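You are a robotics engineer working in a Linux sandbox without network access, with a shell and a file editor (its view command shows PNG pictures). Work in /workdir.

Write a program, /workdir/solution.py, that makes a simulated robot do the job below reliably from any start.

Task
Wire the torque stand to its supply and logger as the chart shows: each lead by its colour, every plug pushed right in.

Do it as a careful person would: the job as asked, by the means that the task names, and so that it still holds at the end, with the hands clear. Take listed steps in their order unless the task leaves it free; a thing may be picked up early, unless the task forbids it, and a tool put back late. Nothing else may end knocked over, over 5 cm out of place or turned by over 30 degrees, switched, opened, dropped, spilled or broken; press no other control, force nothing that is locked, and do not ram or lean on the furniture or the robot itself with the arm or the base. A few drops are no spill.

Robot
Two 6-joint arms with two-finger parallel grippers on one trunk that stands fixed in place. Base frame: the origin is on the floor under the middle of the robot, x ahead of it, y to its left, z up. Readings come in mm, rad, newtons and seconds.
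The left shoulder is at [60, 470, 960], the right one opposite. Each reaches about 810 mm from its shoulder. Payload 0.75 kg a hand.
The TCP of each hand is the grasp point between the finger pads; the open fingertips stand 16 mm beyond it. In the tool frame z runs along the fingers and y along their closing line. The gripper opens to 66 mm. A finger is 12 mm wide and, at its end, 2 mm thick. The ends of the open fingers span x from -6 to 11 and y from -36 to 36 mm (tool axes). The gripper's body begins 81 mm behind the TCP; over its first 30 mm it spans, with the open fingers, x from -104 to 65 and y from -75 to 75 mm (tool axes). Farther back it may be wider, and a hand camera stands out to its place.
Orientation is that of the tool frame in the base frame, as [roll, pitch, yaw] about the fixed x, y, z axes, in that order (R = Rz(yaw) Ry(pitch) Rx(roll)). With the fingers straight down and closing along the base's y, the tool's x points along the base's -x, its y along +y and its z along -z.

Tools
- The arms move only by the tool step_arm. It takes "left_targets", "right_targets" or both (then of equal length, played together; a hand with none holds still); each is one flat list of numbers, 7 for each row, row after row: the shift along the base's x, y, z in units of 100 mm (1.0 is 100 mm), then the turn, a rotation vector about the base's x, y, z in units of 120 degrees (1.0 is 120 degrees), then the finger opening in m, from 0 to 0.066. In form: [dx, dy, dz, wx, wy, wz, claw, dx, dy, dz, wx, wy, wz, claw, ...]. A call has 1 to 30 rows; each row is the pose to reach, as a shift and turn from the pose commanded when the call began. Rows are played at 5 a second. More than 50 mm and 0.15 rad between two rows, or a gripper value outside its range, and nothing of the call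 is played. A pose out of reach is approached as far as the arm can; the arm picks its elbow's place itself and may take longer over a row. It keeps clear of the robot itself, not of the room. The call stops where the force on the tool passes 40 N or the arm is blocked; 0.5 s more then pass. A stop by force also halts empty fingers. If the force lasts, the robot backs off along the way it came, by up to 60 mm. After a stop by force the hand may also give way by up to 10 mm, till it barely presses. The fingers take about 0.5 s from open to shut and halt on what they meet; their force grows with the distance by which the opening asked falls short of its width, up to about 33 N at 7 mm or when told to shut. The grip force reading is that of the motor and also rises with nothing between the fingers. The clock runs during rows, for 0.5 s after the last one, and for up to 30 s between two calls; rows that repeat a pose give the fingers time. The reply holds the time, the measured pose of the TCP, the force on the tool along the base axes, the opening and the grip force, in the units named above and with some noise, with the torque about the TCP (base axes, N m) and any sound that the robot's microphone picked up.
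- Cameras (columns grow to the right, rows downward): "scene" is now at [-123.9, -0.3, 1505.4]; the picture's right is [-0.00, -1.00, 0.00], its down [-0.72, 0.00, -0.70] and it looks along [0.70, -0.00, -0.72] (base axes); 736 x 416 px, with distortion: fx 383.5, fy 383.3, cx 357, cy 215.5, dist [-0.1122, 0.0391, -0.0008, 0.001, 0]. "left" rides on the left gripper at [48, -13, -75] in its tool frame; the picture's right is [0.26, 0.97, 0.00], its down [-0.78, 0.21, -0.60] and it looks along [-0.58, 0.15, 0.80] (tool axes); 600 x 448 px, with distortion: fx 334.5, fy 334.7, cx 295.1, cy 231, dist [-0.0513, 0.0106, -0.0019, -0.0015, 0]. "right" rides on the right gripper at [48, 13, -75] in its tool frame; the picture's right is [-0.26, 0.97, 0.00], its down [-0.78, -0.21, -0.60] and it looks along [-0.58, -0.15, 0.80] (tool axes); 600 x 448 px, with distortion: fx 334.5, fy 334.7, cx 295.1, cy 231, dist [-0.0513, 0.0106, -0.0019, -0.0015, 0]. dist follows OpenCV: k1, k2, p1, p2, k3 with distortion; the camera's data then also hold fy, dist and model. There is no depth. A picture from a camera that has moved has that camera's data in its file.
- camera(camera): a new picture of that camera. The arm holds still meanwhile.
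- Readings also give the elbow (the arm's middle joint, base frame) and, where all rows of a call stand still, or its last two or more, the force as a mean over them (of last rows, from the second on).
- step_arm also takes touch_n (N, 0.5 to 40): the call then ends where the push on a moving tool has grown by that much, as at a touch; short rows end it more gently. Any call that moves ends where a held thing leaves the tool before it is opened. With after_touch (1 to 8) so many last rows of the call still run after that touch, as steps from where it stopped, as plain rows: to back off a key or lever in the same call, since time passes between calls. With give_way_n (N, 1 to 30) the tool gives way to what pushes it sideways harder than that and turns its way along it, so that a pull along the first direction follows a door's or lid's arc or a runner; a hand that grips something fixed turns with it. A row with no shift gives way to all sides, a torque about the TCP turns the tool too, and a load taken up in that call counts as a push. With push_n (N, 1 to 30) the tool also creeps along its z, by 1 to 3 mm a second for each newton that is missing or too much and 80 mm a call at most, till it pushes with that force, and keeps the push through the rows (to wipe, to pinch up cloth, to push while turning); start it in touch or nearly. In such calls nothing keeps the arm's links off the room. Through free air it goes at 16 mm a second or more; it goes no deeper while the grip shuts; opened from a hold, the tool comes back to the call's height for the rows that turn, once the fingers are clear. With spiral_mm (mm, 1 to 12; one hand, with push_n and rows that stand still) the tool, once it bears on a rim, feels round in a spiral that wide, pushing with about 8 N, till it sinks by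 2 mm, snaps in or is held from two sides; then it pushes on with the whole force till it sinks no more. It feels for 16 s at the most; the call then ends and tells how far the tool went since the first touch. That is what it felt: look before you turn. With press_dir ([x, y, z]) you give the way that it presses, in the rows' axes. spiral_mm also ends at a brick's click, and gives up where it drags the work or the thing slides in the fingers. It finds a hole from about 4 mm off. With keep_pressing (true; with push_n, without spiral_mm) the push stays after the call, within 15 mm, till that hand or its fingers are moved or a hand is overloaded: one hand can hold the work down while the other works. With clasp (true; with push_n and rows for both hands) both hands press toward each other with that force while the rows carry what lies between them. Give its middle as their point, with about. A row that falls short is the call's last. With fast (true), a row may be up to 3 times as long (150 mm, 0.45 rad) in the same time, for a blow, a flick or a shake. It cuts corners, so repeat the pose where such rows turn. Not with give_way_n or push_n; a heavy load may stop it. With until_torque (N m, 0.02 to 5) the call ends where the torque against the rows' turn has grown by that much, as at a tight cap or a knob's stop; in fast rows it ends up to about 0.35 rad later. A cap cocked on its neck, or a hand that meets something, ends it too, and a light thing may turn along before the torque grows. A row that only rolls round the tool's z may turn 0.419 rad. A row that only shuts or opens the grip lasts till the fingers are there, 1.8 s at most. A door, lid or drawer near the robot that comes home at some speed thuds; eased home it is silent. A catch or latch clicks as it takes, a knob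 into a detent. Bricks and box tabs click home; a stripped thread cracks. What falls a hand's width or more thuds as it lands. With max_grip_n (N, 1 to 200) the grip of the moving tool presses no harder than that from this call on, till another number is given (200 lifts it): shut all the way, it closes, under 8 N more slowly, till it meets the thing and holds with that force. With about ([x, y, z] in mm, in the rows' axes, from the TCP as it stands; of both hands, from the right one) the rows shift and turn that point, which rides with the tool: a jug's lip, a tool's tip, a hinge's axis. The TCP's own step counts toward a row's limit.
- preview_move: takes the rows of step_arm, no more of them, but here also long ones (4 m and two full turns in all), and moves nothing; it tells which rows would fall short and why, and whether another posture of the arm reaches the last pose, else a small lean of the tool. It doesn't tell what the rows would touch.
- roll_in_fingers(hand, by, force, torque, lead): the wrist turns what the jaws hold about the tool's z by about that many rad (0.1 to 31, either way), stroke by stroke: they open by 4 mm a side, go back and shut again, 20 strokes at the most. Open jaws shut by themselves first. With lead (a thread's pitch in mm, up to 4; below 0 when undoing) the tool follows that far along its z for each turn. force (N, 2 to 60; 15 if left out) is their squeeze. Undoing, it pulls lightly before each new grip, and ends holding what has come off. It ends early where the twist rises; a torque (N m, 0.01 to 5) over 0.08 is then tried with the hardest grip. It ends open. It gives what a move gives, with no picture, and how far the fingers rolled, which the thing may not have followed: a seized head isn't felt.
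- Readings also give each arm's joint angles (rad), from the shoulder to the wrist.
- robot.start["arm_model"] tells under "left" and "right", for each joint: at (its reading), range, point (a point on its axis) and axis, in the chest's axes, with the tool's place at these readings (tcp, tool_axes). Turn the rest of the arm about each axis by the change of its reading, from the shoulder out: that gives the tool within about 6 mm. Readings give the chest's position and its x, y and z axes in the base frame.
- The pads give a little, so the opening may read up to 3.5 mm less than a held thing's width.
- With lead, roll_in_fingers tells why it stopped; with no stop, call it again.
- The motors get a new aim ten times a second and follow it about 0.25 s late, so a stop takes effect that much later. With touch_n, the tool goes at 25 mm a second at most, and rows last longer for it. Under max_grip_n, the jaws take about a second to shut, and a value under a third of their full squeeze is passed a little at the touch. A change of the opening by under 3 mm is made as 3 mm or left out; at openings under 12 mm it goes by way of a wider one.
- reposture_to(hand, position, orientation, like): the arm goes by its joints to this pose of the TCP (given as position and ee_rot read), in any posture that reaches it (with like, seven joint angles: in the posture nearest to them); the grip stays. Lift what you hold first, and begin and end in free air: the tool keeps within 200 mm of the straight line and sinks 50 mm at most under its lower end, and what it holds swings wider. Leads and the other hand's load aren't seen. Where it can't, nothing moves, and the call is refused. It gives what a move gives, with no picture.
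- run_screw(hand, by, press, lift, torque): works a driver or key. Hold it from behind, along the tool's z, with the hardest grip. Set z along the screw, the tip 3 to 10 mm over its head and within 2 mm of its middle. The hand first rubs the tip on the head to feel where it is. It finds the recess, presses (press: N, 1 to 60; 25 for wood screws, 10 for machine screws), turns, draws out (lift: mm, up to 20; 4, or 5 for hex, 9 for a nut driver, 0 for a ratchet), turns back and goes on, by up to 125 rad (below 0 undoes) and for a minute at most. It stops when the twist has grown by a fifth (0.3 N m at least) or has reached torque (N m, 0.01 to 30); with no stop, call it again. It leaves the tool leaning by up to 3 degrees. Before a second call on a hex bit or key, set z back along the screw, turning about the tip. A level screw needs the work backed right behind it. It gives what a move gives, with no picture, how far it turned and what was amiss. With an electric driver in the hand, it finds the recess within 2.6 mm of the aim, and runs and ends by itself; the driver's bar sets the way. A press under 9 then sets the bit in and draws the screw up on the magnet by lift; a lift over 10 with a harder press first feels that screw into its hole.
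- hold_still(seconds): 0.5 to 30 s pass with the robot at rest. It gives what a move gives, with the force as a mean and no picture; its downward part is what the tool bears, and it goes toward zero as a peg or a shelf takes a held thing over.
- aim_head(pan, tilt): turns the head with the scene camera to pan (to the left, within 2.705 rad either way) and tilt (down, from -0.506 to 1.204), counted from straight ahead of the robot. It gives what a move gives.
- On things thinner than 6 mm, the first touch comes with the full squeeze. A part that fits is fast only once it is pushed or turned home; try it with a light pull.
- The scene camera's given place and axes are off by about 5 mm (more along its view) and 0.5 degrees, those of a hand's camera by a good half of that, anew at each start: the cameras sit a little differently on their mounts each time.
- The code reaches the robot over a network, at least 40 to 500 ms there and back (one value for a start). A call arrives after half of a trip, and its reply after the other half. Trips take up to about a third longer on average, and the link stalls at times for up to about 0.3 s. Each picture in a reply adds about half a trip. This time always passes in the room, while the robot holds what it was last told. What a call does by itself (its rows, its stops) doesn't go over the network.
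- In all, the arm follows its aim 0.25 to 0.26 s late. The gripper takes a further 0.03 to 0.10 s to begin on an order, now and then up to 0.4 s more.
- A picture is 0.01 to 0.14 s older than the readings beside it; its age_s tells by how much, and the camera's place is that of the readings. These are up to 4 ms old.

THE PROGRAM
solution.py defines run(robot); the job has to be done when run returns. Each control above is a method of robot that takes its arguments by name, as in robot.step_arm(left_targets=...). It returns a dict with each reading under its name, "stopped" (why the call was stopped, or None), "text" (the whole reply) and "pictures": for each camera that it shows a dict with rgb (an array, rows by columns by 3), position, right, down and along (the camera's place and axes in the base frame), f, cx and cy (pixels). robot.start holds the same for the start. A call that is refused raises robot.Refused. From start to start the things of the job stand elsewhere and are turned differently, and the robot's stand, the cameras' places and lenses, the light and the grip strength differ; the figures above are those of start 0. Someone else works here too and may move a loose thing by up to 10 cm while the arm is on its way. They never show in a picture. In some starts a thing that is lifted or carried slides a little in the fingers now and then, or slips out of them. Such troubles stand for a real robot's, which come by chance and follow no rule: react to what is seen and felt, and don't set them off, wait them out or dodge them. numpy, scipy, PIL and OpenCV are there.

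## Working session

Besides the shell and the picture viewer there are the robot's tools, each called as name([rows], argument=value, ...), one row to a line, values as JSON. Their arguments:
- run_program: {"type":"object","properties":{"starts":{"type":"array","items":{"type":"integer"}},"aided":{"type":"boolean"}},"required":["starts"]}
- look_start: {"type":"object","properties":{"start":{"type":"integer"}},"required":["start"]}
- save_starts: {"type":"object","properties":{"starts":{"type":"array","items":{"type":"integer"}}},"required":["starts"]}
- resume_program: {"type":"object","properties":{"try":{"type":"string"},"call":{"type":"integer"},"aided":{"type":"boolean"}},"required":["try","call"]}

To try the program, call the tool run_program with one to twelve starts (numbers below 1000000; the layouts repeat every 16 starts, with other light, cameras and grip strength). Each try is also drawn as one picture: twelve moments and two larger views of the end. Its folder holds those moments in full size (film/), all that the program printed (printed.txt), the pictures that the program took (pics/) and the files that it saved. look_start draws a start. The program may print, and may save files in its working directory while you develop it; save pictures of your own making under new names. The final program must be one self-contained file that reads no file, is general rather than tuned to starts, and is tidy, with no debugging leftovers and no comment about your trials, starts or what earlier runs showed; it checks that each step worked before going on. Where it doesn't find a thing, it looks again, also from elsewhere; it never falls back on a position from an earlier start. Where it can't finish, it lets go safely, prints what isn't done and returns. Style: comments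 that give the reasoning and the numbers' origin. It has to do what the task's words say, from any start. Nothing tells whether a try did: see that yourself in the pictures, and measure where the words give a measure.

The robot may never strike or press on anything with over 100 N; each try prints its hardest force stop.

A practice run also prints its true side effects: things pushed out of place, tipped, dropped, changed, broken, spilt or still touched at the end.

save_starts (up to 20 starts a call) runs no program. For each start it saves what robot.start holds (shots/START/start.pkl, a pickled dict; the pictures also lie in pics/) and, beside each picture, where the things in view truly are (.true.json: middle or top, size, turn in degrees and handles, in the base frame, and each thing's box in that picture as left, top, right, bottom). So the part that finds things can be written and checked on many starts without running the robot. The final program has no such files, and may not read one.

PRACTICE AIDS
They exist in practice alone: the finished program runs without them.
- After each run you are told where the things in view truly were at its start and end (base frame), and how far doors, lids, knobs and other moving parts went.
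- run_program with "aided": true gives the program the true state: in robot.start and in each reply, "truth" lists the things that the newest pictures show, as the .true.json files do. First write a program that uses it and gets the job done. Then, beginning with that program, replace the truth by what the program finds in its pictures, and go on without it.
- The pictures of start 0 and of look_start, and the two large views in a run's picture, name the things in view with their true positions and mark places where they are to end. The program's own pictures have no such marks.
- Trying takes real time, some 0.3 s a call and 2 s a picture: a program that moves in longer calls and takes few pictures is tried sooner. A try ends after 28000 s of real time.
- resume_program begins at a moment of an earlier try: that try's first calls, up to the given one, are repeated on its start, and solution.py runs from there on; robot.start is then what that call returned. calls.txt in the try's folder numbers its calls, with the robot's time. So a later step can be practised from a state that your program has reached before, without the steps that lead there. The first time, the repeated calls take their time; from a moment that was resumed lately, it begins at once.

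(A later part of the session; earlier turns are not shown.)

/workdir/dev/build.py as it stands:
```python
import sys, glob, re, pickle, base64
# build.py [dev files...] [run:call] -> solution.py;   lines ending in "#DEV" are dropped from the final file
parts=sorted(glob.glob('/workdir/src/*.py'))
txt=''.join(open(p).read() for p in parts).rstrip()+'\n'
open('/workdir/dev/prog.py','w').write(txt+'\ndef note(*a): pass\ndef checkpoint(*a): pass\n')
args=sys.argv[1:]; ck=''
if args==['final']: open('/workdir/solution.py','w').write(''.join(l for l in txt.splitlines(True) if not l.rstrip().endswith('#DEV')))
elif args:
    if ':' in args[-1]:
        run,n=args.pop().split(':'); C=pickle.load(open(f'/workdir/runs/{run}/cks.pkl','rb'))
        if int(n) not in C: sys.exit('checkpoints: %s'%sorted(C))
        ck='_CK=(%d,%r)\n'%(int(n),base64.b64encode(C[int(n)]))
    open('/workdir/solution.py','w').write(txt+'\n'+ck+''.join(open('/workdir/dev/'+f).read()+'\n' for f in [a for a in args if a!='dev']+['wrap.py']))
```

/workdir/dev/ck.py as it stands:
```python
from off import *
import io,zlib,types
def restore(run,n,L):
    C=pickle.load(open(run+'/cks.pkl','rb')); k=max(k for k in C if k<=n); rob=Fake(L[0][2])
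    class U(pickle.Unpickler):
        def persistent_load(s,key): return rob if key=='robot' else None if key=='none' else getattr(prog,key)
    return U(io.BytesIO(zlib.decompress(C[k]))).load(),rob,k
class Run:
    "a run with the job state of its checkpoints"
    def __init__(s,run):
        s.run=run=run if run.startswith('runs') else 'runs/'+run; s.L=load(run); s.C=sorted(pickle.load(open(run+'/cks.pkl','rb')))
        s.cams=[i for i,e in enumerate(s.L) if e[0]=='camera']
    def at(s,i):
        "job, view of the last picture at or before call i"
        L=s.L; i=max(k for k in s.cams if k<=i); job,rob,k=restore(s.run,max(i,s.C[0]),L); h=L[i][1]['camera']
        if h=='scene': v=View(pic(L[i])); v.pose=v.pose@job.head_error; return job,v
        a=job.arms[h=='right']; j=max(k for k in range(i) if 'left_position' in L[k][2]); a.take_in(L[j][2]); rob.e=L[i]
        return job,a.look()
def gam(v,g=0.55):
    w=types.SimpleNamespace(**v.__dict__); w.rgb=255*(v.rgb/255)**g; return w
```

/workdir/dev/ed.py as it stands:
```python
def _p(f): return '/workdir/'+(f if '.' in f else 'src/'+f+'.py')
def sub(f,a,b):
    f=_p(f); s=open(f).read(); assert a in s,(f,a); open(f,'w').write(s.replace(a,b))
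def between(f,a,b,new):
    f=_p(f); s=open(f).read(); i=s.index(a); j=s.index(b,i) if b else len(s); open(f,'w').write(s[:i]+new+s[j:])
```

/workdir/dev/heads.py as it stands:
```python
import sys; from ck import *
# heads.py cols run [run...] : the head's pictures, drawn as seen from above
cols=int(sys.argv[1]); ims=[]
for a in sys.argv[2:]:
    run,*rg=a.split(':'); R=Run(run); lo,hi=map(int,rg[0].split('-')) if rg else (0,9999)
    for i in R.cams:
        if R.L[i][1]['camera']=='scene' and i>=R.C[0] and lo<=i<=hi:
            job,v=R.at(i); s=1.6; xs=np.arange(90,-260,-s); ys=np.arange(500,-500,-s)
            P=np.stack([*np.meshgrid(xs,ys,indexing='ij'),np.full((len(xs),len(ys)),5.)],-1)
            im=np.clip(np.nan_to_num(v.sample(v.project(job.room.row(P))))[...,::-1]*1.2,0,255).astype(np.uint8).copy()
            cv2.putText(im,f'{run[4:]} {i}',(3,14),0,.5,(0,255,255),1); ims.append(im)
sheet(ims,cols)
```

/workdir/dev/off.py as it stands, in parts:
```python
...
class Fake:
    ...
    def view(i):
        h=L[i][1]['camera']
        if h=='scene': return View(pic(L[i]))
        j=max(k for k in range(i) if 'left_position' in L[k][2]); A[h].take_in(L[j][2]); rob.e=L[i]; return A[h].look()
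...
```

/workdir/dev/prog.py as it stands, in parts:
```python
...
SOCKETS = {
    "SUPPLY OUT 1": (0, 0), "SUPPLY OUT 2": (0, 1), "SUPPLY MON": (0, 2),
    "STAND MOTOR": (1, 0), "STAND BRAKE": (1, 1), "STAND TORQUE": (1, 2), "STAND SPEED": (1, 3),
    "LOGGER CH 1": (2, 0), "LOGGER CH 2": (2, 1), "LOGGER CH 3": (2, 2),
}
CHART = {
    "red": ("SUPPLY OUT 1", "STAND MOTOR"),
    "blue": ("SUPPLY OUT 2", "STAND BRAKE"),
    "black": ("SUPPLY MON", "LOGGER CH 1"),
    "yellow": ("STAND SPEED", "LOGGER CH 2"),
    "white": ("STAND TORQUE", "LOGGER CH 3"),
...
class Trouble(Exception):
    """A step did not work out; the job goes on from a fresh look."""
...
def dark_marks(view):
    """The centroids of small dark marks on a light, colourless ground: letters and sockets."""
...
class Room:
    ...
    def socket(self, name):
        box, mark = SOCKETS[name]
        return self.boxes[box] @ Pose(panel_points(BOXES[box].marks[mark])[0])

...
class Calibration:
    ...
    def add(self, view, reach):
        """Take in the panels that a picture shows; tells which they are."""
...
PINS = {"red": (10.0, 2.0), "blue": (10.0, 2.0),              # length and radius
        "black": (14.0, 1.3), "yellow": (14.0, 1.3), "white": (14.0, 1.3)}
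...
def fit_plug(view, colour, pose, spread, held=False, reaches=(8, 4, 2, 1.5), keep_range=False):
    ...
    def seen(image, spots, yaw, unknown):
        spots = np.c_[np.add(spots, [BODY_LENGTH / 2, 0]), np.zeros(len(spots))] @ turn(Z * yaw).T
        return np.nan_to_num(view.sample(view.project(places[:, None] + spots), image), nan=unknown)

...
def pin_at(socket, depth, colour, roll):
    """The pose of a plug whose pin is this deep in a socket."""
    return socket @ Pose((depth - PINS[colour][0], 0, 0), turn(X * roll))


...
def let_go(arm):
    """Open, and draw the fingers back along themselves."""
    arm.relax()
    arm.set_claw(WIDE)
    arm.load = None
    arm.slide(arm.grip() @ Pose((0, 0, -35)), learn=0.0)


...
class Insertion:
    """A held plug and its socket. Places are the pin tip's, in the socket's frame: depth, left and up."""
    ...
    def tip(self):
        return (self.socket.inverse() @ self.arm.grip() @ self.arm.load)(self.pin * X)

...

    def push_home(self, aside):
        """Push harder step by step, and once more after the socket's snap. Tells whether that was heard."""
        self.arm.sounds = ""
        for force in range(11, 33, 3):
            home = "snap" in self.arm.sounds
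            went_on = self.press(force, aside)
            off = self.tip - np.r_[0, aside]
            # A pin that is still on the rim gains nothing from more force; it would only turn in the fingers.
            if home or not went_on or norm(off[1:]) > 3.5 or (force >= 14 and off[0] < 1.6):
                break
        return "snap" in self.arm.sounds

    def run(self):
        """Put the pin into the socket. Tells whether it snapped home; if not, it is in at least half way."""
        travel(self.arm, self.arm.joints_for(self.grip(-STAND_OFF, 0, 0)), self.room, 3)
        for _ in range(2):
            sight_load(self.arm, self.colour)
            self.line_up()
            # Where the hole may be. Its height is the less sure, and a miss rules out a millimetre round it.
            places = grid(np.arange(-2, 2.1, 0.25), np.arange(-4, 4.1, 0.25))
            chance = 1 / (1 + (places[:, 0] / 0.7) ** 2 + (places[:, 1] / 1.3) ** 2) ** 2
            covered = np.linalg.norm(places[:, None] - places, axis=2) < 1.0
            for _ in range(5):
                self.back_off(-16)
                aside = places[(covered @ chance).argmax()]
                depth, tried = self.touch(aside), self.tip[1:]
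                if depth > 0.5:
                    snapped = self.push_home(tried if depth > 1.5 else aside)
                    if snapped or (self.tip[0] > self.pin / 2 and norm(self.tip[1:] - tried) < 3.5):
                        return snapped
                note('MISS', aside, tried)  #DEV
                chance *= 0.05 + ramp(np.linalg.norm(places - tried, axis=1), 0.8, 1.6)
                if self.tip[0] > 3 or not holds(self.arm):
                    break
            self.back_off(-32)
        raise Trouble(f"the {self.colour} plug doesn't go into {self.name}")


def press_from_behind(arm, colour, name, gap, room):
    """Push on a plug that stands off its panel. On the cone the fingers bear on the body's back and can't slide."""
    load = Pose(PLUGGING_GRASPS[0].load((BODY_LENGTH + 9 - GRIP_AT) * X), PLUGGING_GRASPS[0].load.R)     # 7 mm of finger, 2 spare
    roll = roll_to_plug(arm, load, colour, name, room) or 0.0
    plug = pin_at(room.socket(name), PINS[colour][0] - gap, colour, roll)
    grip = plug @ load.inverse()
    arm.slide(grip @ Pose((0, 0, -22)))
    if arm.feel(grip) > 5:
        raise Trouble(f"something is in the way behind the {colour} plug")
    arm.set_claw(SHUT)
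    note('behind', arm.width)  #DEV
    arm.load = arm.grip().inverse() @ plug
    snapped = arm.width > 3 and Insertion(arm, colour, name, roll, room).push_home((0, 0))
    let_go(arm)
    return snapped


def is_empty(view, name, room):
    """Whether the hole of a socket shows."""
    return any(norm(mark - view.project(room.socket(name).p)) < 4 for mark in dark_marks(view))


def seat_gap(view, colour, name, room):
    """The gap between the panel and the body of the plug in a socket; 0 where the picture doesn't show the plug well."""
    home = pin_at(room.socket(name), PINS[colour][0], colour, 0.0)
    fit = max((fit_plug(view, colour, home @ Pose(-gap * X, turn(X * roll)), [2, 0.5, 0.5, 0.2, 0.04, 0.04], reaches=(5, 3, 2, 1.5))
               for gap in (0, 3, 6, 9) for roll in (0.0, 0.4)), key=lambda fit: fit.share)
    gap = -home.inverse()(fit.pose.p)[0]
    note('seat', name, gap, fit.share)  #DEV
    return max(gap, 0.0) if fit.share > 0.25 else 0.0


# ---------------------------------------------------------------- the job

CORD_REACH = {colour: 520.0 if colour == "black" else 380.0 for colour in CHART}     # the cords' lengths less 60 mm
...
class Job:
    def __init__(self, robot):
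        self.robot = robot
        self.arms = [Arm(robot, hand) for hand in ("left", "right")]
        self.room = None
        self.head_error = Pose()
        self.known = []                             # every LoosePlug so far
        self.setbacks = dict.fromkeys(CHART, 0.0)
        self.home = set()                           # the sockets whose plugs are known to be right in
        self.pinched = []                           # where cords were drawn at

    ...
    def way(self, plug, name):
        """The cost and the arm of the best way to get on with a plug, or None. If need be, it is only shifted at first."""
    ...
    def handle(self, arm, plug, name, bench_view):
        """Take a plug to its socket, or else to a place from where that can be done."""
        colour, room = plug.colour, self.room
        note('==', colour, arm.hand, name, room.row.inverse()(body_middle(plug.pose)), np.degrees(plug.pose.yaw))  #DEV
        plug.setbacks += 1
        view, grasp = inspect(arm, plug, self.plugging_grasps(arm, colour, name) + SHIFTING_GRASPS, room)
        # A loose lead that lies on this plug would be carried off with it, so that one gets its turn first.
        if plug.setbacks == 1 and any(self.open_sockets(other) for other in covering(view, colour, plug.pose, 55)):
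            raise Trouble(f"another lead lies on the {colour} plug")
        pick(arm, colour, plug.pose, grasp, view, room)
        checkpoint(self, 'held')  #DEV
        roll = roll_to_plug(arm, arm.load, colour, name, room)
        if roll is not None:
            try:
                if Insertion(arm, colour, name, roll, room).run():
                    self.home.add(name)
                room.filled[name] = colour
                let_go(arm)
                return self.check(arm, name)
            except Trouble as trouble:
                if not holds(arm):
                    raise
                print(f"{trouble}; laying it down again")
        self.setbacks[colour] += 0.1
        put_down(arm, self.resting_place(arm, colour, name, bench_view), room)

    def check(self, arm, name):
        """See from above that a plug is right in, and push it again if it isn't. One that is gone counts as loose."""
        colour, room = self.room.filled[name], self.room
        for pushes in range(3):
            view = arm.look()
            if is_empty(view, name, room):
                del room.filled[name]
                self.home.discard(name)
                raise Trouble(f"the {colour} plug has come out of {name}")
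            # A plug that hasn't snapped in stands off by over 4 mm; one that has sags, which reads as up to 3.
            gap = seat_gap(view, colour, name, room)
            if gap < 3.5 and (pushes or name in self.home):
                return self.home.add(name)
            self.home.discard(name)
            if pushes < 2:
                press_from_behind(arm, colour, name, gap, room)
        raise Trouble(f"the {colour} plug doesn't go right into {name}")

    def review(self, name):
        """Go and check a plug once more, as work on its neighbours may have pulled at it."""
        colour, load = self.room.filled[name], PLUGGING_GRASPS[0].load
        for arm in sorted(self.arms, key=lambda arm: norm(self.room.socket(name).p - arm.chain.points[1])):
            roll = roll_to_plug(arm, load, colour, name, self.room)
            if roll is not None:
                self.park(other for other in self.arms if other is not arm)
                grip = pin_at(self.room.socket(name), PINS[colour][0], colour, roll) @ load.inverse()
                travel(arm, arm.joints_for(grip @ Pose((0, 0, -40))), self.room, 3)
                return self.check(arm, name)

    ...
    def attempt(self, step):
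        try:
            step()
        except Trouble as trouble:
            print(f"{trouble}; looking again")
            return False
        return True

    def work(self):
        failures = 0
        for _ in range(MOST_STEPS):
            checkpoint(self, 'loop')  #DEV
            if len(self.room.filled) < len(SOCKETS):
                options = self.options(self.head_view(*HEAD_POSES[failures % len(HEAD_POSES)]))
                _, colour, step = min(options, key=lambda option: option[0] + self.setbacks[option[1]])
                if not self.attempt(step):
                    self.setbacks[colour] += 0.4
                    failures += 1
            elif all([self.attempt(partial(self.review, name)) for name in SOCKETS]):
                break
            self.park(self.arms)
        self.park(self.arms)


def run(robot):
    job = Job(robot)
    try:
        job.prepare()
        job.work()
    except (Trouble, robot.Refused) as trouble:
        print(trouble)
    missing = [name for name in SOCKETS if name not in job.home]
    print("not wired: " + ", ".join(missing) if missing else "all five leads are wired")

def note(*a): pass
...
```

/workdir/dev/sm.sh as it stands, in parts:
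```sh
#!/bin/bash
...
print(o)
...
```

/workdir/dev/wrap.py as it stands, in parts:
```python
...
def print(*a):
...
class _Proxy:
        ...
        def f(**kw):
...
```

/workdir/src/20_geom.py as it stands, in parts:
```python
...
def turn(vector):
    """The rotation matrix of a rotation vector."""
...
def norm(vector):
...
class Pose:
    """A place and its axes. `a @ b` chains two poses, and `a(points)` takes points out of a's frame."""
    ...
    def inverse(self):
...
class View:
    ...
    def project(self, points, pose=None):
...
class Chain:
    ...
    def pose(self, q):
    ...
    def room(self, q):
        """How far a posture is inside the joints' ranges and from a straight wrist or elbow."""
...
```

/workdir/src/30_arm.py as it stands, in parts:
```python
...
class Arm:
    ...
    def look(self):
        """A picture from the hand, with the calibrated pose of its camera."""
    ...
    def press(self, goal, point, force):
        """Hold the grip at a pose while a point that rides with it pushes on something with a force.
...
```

```bash
cd /workdir; cat > dev/show.sh <<'P'
#!/bin/bash
# show.sh RUN from to [grep -v pattern]
awk -v a=$2 -v b=$3 '{n=substr($1,2)+0; if(n>=a&&n<=b) print}' /workdir/runs/$1/out.txt | grep -v '^\[[0-9]*\]   ' | grep -v "${4:-landing}" | cut -c1-130
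P
chmod +x dev/show.sh; dev/sm.sh 023; dev/show.sh 023_start4 60 340 'landing\|hover\|near\|step -13\|step -8'
```

```text
023_start4: [65]whiR gap[98]6.50+ [117]whiR «the white plug has come out of LOGGER CH 3» [154]redLmm «the red plug doesn't go into STAND MOTOR; laying it down again»~ [218]redLmm «the red plug doesn't go into SUPPLY OUT 1; laying it down again»~ [281]redL gap[316]3.59 «not wired: SUPPLY OUT 2, SUPPLY MON, STAND MOTOR, STAND BRAKE, STAND SPEED, LOGGER CH 1, LOGGER CH 2, LOGGER CH 3»
[63] right views 11 0.81
[65] == white right STAND TORQUE [-159.  -272.     6.5] 90.00
[72] down [ 0.22 -0.26  0.25] [-0.17  0.14  2.14]
[73] shut 12.00
[75] load [ 0.06 -0.3   0.1 ] [ 0.6   0.09 -0.14] 0.86  12.00
[78] load [ 0.02  0.07 -0.05] [0.36 0.22 0.16] 0.95  12.00
[80] load [0.13 0.09 0.13] [0.13 0.03 0.12] 0.72  12.00
[80] marks [0.12 0.02] [0.16 0.09] [0.17 0.02] [0.17 0.04]
[83] step -4 [-4.43  4.4  -1.2 ] [-3.4  -4.58  1.37]
[84] step 1.20 [-0.14  6.33 -0.68] [-5.82 -6.66  1.26]
[85] press 7 [ 0.03  6.24 -0.8 ] [-10.11  -2.25   0.5 ] 12.00
[85] RANGE -0.17
[90] step -4 [-3.85  0.46 -0.29] [-4.72 -6.54  1.12]
[91] step 1.20 [ 0.62 -0.23 -0.49] [-4.79 -6.26  0.79]
[92] press 7 [ 3.07 -0.65  0.06] [-9.45 -4.44  0.49] 12.00
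[93] press 11 [ 6.17 -0.77  0.02] [-11.77  -2.52  -0.5 ] 12.00
[94] press 14 [ 8.19 -1.02  0.16] [-13.7    1.09  -1.17] 12.00
[98] seat STAND TORQUE 6.50 0.39
[101] behind 6.50
[102] press 11 [ 7.64 -0.06 -0.3 ] [-14.51  -5.89   1.11] 6.50
[103] press 14 [ 7.84 -0.06 -0.3 ] [-15.94  -3.81   1.05] 6.50
[104] press 17 [ 8.34 -0.56 -0.3 ] [-20.21  -5.19   1.03] 6.50
[105] press 20 [ 9.15 -0.65 -0.89] [-23.15  -5.71   1.31] 6.50
[106] press 23 [ 9.57 -0.85 -1.  ] [-26.82  -7.12   1.29] 6.50
[107] press 26 [11.73  0.03  1.5 ] [-26.49  -7.25   0.98] 6.50
[108] TEXT heard: snap
[108] press 29 [13.85  0.43  2.01] [-27.09  -6.52   1.18] 6.50
[109] press 32 [13.95  0.32  1.6 ] [-32.8   -8.24   1.76] 6.50
[113] seat STAND TORQUE 1.36 0.21
[117] == white right LOGGER CH 3 [ -91.  -266.     6.5] -54.00
[124] down [-0.8  -0.28  0.32] [0.09 0.4  1.89]
[125] shut 12.00
[127] load [-0.12 -0.18 -0.18] [0.31 0.31 0.32] 0.96  12.00
[129] load [ 0.03 -0.07 -0.01] [ 0.42  0.14 -0.41] 0.90  12.00
[131] load [0.01 0.07 0.01] [0.17 0.03 0.1 ] 0.77  12.00
[131] marks [-0.18 -0.46] [-0.06 -0.34] [ 0.   -0.31] [-0.04 -0.31]
[134] step -4 [-3.75  6.36  0.35] [-4.16 -2.49  1.13]
[135] step 1.20 [-0.25  7.09 -0.7 ] [-6.51 -2.99  1.38]
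[136] press 7 [-0.18  6.98 -0.76] [-11.09  -1.13   0.87] 12.00
[136] RANGE -0.38
[141] step -4 [-3.95  0.28  0.81] [-4.1  -2.48  1.17]
[142] step 1.20 [ 0.83  0.79 -0.  ] [-4.71 -2.87  1.34]
[143] press 7 [ 2.66 -0.38 -0.01] [-6.66 -0.8  -1.06] 12.00
[144] press 7 [ 3.86 -0.3   0.19] [-9.21 -2.95  0.35] 12.00
[145] press 11 [ 7.04 -0.52  0.09] [-8.75 -0.59 -1.68] 12.00
[146] press 14 [ 8.18 -0.43 -0.02] [-13.82  -1.47   0.02] 12.00
[150] PRINT the white plug has come out of LOGGER CH 3; looking again
[154] == red left STAND MOTOR [-155.   282.     6.5] -84.00
[161] down [ 1.67 -0.22  0.49] [ 1.19 -0.41  2.13]
[162] shut 12.00
[164] load [0.28 0.1  0.2 ] [0.24 0.36 0.15] 0.90  12.00
[167] load [-0.03 -0.04 -0.15] [ 0.1   0.34 -0.41] 0.79  12.00
[169] load [-0.12  0.01 -0.32] [-0.18  0.56  0.02] 0.80  12.00
[169] marks [ 0.31 -0.21] [ 0.28 -0.23] [ 0.27 -0.14] [ 0.27 -0.14]
[172] step -4 [-4.6  -5.15 -0.65] [-4.11  5.07  1.11]
[173] step 1.20 [-0.13 -6.63 -0.46] [-5.42  5.01  1.08]
[174] press 7 [-0.02 -6.59 -0.45] [-9.69  0.17  0.36] 12.00
[174] RANGE -0.22
[179] step -4 [-3.84 -0.78 -0.84] [-4.29  4.81  0.9 ]
[180] step 1.20 [ 0.3  -0.48 -0.77] [-5.52  4.79  1.48]
[181] press 7 [ 1.97  0.4  -0.57] [-8.44  3.79  0.1 ] 12.00
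[182] press 7 [ 2.35  0.53 -0.39] [-10.43   4.41   0.05] 12.00
[183] press 11 [ 3.39  0.14 -0.21] [-13.74   2.85   0.72] 12.00
[184] press 14 [ 3.59  0.09 -0.21] [-14.9    1.33   0.42] 12.00
[185] press 17 [ 4.43 -0.16 -0.17] [-19.1    3.66   0.83] 12.00
[185] MISS [0. 0.] [ 0.53 -0.39]
[188] load [-0.03  0.07 -0.19] [0.  0.5 0.1] 0.91  12.00
[190] load [-0.    0.04 -0.08] [0.29 0.23 0.1 ] 0.89  12.00
[190] marks [ 0.21 -0.2 ] [ 0.2  -0.24] [ 0.18 -0.23] [ 0.29 -0.15]
[193] step -4 [-4.37 -6.01 -0.09] [-4.31  4.94  0.8 ]
[194] step 1.20 [ 0.16 -6.24 -0.14] [-5.04  4.97  1.27]
[195] press 7 [ 0.28 -6.38 -0.4 ] [-12.47   5.37   2.11] 12.00
[195] RANGE 0.08
[200] step -4 [-3.79 -0.38  0.13] [-4.05  4.63  0.46]
[201] step 1.20 [ 0.42 -0.78  0.12] [-5.43  4.99  1.31]
[202] press 7 [ 1.58 -0.    0.11] [-8.7   2.81  1.06] 12.00
[203] press 7 [2.06 0.1  0.08] [-11.29   5.03   1.47] 12.00
[204] press 11 [ 3.07  0.19 -0.41] [-11.35   1.65   0.13] 12.00
[205] press 14 [ 3.64  0.15 -0.56] [-16.58   4.13   1.33] 12.00
[206] press 17 [ 4.48  0.33 -0.49] [-19.7    3.64   0.86] 12.00
[206] MISS [0. 0.] [0.1  0.08]
[208] PRINT the red plug doesn't go into STAND MOTOR; laying it down again
[208] rest at [-62.   75.    6.5] 0.03 0.00
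[218] == red left SUPPLY OUT 1 [-93.  262.    6.5] 42.00
[225] down [ 1.15 -1.31  0.75] [ 0.81 -1.92  2.24]
[226] shut 12.00
[228] load [-0.05  0.12 -0.17] [-0.04  0.52 -0.51] 0.95  12.00
[230] load [-0.04  0.14 -0.22] [0.28 0.53 0.33] 0.81  12.00
[232] load [-0.02  0.01 -0.12] [0.1  0.26 0.06] 0.87  12.00
[232] marks [0.22 0.05] [0.29 0.12]
[235] step -4 [-2.93 -6.13  0.57] [-4.66  2.14  0.85]
[236] step 1.20 [ 0.22 -5.98 -0.57] [-6.19  2.4   1.51]
[237] press 7 [ 0.25 -5.96 -0.61] [-9.48  0.9   1.22] 12.00
[237] RANGE 0.05
[242] step -4 [-3.45 -2.07 -0.11] [-4.21  1.65  1.66]
[243] step 1.20 [ 0.23 -0.64 -0.32] [-4.62  1.89  1.71]
[244] press 7 [1.86 0.21 0.48] [-6.77  1.24  0.57] 12.00
[245] press 7 [2.01 0.26 0.53] [-10.21   1.24   0.23] 12.00
[246] press 11 [2.15 0.34 0.33] [-11.77   0.01   0.87] 12.00
[247] press 14 [2.22 0.39 0.42] [-14.72  -0.09   0.3 ] 12.00
[248] press 17 [ 3.47  0.37 -0.12] [-13.14   0.27  -3.5 ] 12.00
[248] MISS [0. 0.] [0.26 0.53]
[251] load [ 0.06 -0.02 -0.06] [-0.05  0.36  0.02] 0.87  12.00
[253] load [-0.01  0.02 -0.05] [0.17 0.07 0.02] 0.85  12.00
[253] marks [0.24 0.21] [0.26 0.3 ]
[256] step -4 [-4.97 -5.9   0.3 ] [-4.69  2.    1.3 ]
[257] step 1.20 [ 0.33 -6.23 -0.31] [-5.73  2.35  1.5 ]
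[258] press 7 [ 0.34 -6.12 -0.47] [-9.17  0.85  1.26] 12.00
[258] RANGE 0.14
[263] step -4 [-4.44 -0.07  0.45] [-4.23  2.02  0.96]
[264] step 1.20 [ 0.86 -0.34  0.06] [-5.5   2.07  2.02]
[265] press 7 [1.84 0.37 0.27] [-8.4  -0.05  0.01] 12.00
[266] press 7 [ 2.24  0.5  -0.02] [-10.25   1.35   2.38] 12.00
[267] press 11 [ 3.1   0.44 -0.38] [-10.99   0.73  -1.11] 12.00
[268] press 14 [ 3.66  0.36 -0.53] [-13.84   0.81  -1.04] 12.00
[269] press 17 [ 4.64  0.38 -0.53] [-15.74  -1.42  -1.48] 12.00
[269] MISS [0. 0.] [ 0.5  -0.02]
[271] PRINT the red plug doesn't go into SUPPLY OUT 1; laying it down again
[271] rest at [-62.  150.    6.5] 0.03 0.00
[281] == red left SUPPLY OUT 1 [-73.  150.    6.5] 0.00
[288] down [ 0.23 -0.61  0.96] [ 0.47 -0.96  1.77]
[289] shut 12.20
[291] load [0.34 0.36 0.41] [ 0.06  0.31 -0.88] 0.67  12.20
[293] load [ 0.05 -0.09 -0.01] [ 0.27  0.16 -0.19] 0.63  12.20
[295] load [-0.11  0.01 -0.17] [-0.12  0.2  -0.01] 0.62  12.20
[295] marks [0.11 0.25] [0.05 0.24] [0.15 0.27]
[298] step -4 [-3.83 -5.22 -0.48] [-3.75  1.71  1.94]
[299] step 1.20 [ 0.59 -6.12 -0.37] [-4.51  1.93  1.06]
[300] press 7 [ 1.68 -5.61  0.19] [-8.12  2.64  0.79] 12.20
[301] press 7 [ 1.66 -5.64  0.16] [-9.74  2.4   0.44] 12.20
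[301] RANGE 1.46
[306] step -4 [-4.45 -0.68  0.15] [-4.63  2.37  0.99]
[307] step 1.20 [ 0.41 -0.87 -0.2 ] [-5.16  2.14  1.22]
[308] press 7 [ 1.65 -0.3   0.47] [-9.78  1.33  1.77] 12.20
[309] press 7 [ 1.65 -0.3   0.47] [-10.37   1.34   1.45] 12.20
[310] press 11 [ 1.99 -0.26  0.61] [-15.05   1.78   2.91] 12.20
[311] press 14 [ 3.96 -0.49  1.6 ] [-14.42   2.08   1.96] 12.20
[312] press 17 [ 5.1  -0.34  1.49] [-18.38   0.95   2.09] 12.20
[316] seat SUPPLY OUT 1 3.59 0.96
[319] behind 6.30
[320] press 11 [ 6.65  0.19 -0.07] [-16.73   0.58   3.7 ] 6.30
[321] press 14 [ 6.7   0.08 -0.04] [-18.41   2.06   2.  ] 6.30
[322] press 17 [ 6.86  0.15 -0.17] [-20.88   0.75   4.05] 6.30
[323] press 20 [ 6.86  0.16 -0.27] [-23.95   1.85   2.63] 6.30
[324] press 23 [ 7.07  0.39 -0.37] [-28.8   -0.85   4.25] 6.30
[325] press 26 [ 7.33  0.4  -0.44] [-29.06   1.35   2.32] 6.30
[326] press 29 [ 7.65  0.42 -0.39] [-29.42   1.83   0.68] 6.30
[327] press 32 [ 7.94  0.6  -0.43] [-31.65   0.58   1.08] 6.30
[331] seat SUPPLY OUT 1 1.71 0.94
[333] PRINT not wired: SUPPLY OUT 2, SUPPLY MON, STAND MOTOR, STAND BRAKE, STAND SPEED, LOGGER CH 1, LOGGER CH 2, LOGGER CH 3
[333] real 632.33 cpu 27.57
```

```bash
cd /workdir; python3 dev/v.py 023_start4 1.25 5 210,170,240,260 98 113 150 316 331
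```

```text
(no output)
```

View /workdir/tmp/a.png

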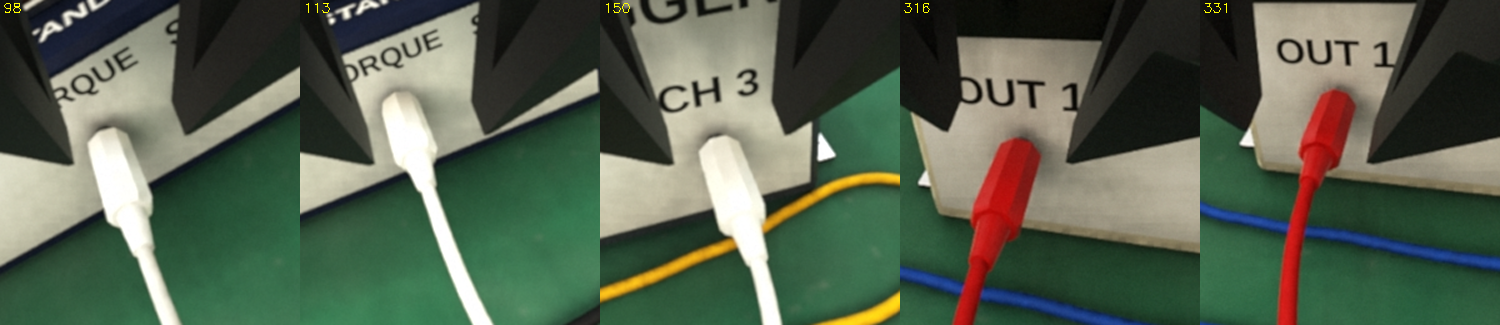

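```bash
cd /workdir; cat > dev/t30.py <<'P'
from ck import *
import re
COL={n:c for c in CHART for n in CHART[c]}; res=[]
for run in ['023_start4']+['021_start%d'%s for s in (0,6,8,12)]:
    R=Run(run); seen=[(int(m[1]),m[2]) for m in re.finditer(r'\[(\d+)\] seat (\D+(?: \d)?) -?\d+\.\d\d ',open(R.run+'/out.txt').read())]+([(150,'LOGGER CH 3')] if '023' in run else [])
    for i,name in seen[:14]:
        job,v=R.at(i); room=job.room
        for n in SOCKETS:
            p=v.project(room.socket(n)([(0,0,0),(-45,0,0)]))
            if n!=name and (n in room.filled or not((p>20)&(p<[580,428])).all() or not is_empty(v,n,room)): continue
            c=COL[n]; home=pin_at(room.socket(n),PINS[c][0],c,0.)
            fit=max((fit_plug(v,c,home@Pose(-g*X,turn(X*r)),[2,.5,.5,.2,.04,.04],reaches=(5,3,2,1.5)) for g in (0,3,6,9) for r in (0,.4)),key=lambda f:f.share)
            res.append((n==name,c,round(fit.share,2),bool(is_empty(v,n,room))))
for c in CHART:
    print(c,'present',sorted((s,'E') if e else (s,) for p,k,s,e in res if p and k==c).__repr__().replace(',)',')'),'absent',sorted(s for p,k,s,e in res if not p and k==c))
P
PYTHONPATH=$PYTHONPATH:dev python3 dev/t30.py
```

```text
red present [(0.94), (0.94), (0.94), (0.95), (0.95), (0.96), (0.96), (0.97), (0.97), (0.97), (0.97), (0.98), (0.99), (0.99), (0.99), (1.0)] absent []
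blue present [(0.92), (0.93), (0.95), (0.96), (0.96), (0.97), (0.97), (0.98), (0.98), (0.99), (0.99)] absent [0.0, 0.0]
black present [(0.71), (0.77), (0.77), (0.77), (0.78), (0.78), (0.78), (0.79), (0.79), (0.79), (0.81)] absent [0.0]
yellow present [(0.89), (0.96), (0.97), (0.98), (0.98), (0.99), (0.99)] absent [0.0]
white present [(0.21), (0.31), (0.32), (0.34), (0.38), (0.39), (0.4), (0.41), (0.43, 'E'), (0.55)] absent [0.0]
```

```bash
cd /workdir; cat > /tmp/e.py <<'P'
from ed import *
between('85_hand','    def push_home(self','    def run(self','''    def push_home(self, aside):
        """Push harder step by step, and once more after the socket's snap. Tells whether the pin has gone in."""
        self.arm.sounds, force = "", 8
        for _ in range(12):
            home = "snap" in self.arm.sounds
            # A socket takes up to 25 N and the joints' friction some more, but the robot backs off at a reading of 40.
            force = min(force + 3 * (norm(self.arm.force) < 35), 35)
            went_on = self.press(force, aside)
            depth, off = self.tip[0], norm(self.tip[1:] - aside)
            # On the rim, or once the plug turns or slides in the fingers, more force would gain nothing.
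            if home or not went_on or off > 3.5 or depth > self.pin + 1.5 or (force >= 14 and depth < 1.6):
                break
        return "snap" in self.arm.sounds or (depth > self.pin / 2 and off < 3.5)

''')
sub('85_hand','''        """Put the pin into the socket. Tells whether it snapped home; if not, it is in at least half way."""
''','')
sub('85_hand','''                if depth > 0.5:
                    snapped = self.push_home(tried if depth > 1.5 else aside)
                    if snapped or (self.tip[0] > self.pin / 2 and norm(self.tip[1:] - tried) < 3.5):
                        return snapped
''','''                if depth > 0.5 and self.push_home(tried if depth > 1.5 else aside):
                    return
''')
sub('85_hand','''    snapped = arm.width > 3 and Insertion(arm, colour, name, roll, room).push_home((0, 0))
    let_go(arm)
    return snapped
''','''    if arm.width > 3:
        Insertion(arm, colour, name, roll, room).push_home((0, 0))
    let_go(arm)
''')
between('85_hand','def seat_gap',None,'''def seat_gap(view, colour, name, room):
    """The gap between the panel and the body of the plug in a socket, as far as it shows; None if the socket is empty."""
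    home = pin_at(room.socket(name), PINS[colour][0], colour, 0.0)
    fit = max((fit_plug(view, colour, home @ Pose(-gap * X, turn(X * roll)), [2, 0.5, 0.5, 0.2, 0.04, 0.04], reaches=(5, 3, 2, 1.5))
               for gap in (0, 3, 6, 9) for roll in (0.0, 0.4)), key=lambda fit: fit.share)
    gap = -home.inverse()(fit.pose.p)[0]
    note('seat', name, gap, fit.share)  #DEV
    if fit.share > 0.2:
        return max(gap, 0.0)
    hole = view.project(room.socket(name).p)
    return None if any(norm(mark - hole) < 4 for mark in dark_marks(view)) else 0.0
''')
sub('90_job','''                if Insertion(arm, colour, name, roll, room).run():
                    self.home.add(name)
''','''                Insertion(arm, colour, name, roll, room).run()
''')
sub('90_job','''        self.home = set()                           # the sockets whose plugs are known to be right in
''','''        self.snapped = set()                        # the sockets that were heard to take their plug
        self.done = set()                           # those of them whose plug was right in at the last look
''')
between('90_job','    def check(self','    def review(','''    def check(self, arm, name):
        """Make sure by ear and eye that a plug is right in, and push it again if not. One that is gone counts as loose."""
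        colour, room = self.room.filled[name], self.room
        self.done.discard(name)
        for pushes_left in (2, 1, 0):
            if "snap" in arm.sounds:
                self.snapped.add(name)
            arm.sounds = ""
            gap = seat_gap(arm.look(), colour, name, room)
            if gap is None:
                del room.filled[name]
                self.snapped.discard(name)
                raise Trouble(f"the {colour} plug has come out of {name}")
            # A socket's catch begins over 4 mm before the end. A seated plug sags, which can read as 3 mm.
            if name in self.snapped and gap < 3.5:
                return self.done.add(name)
            if pushes_left:
                press_from_behind(arm, colour, name, gap, room)
        raise Trouble(f"the {colour} plug doesn't go right into {name}")

''')
sub('90_job',"if name not in job.home]","if name not in job.done]")
sub('90_job','''        failures = 0
''','''        failures = reviews = 0
''')
sub('90_job','''            elif all([self.attempt(partial(self.review, name)) for name in SOCKETS]):
                break
''','''            else:
                reviews += 1
                if all([self.attempt(partial(self.review, name)) for name in SOCKETS]) or reviews == 3:
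                    break
''')
P
cd dev; PYTHONPATH=$PYTHONPATH:. python3 /tmp/e.py; cd ..; grep -n "is_empty" src/*; python3 dev/build.py;  python3 dev/heads.py 2 021_start1:380-700
```

```text
src/85_hand.py:285:def is_empty(view, name, room):
```

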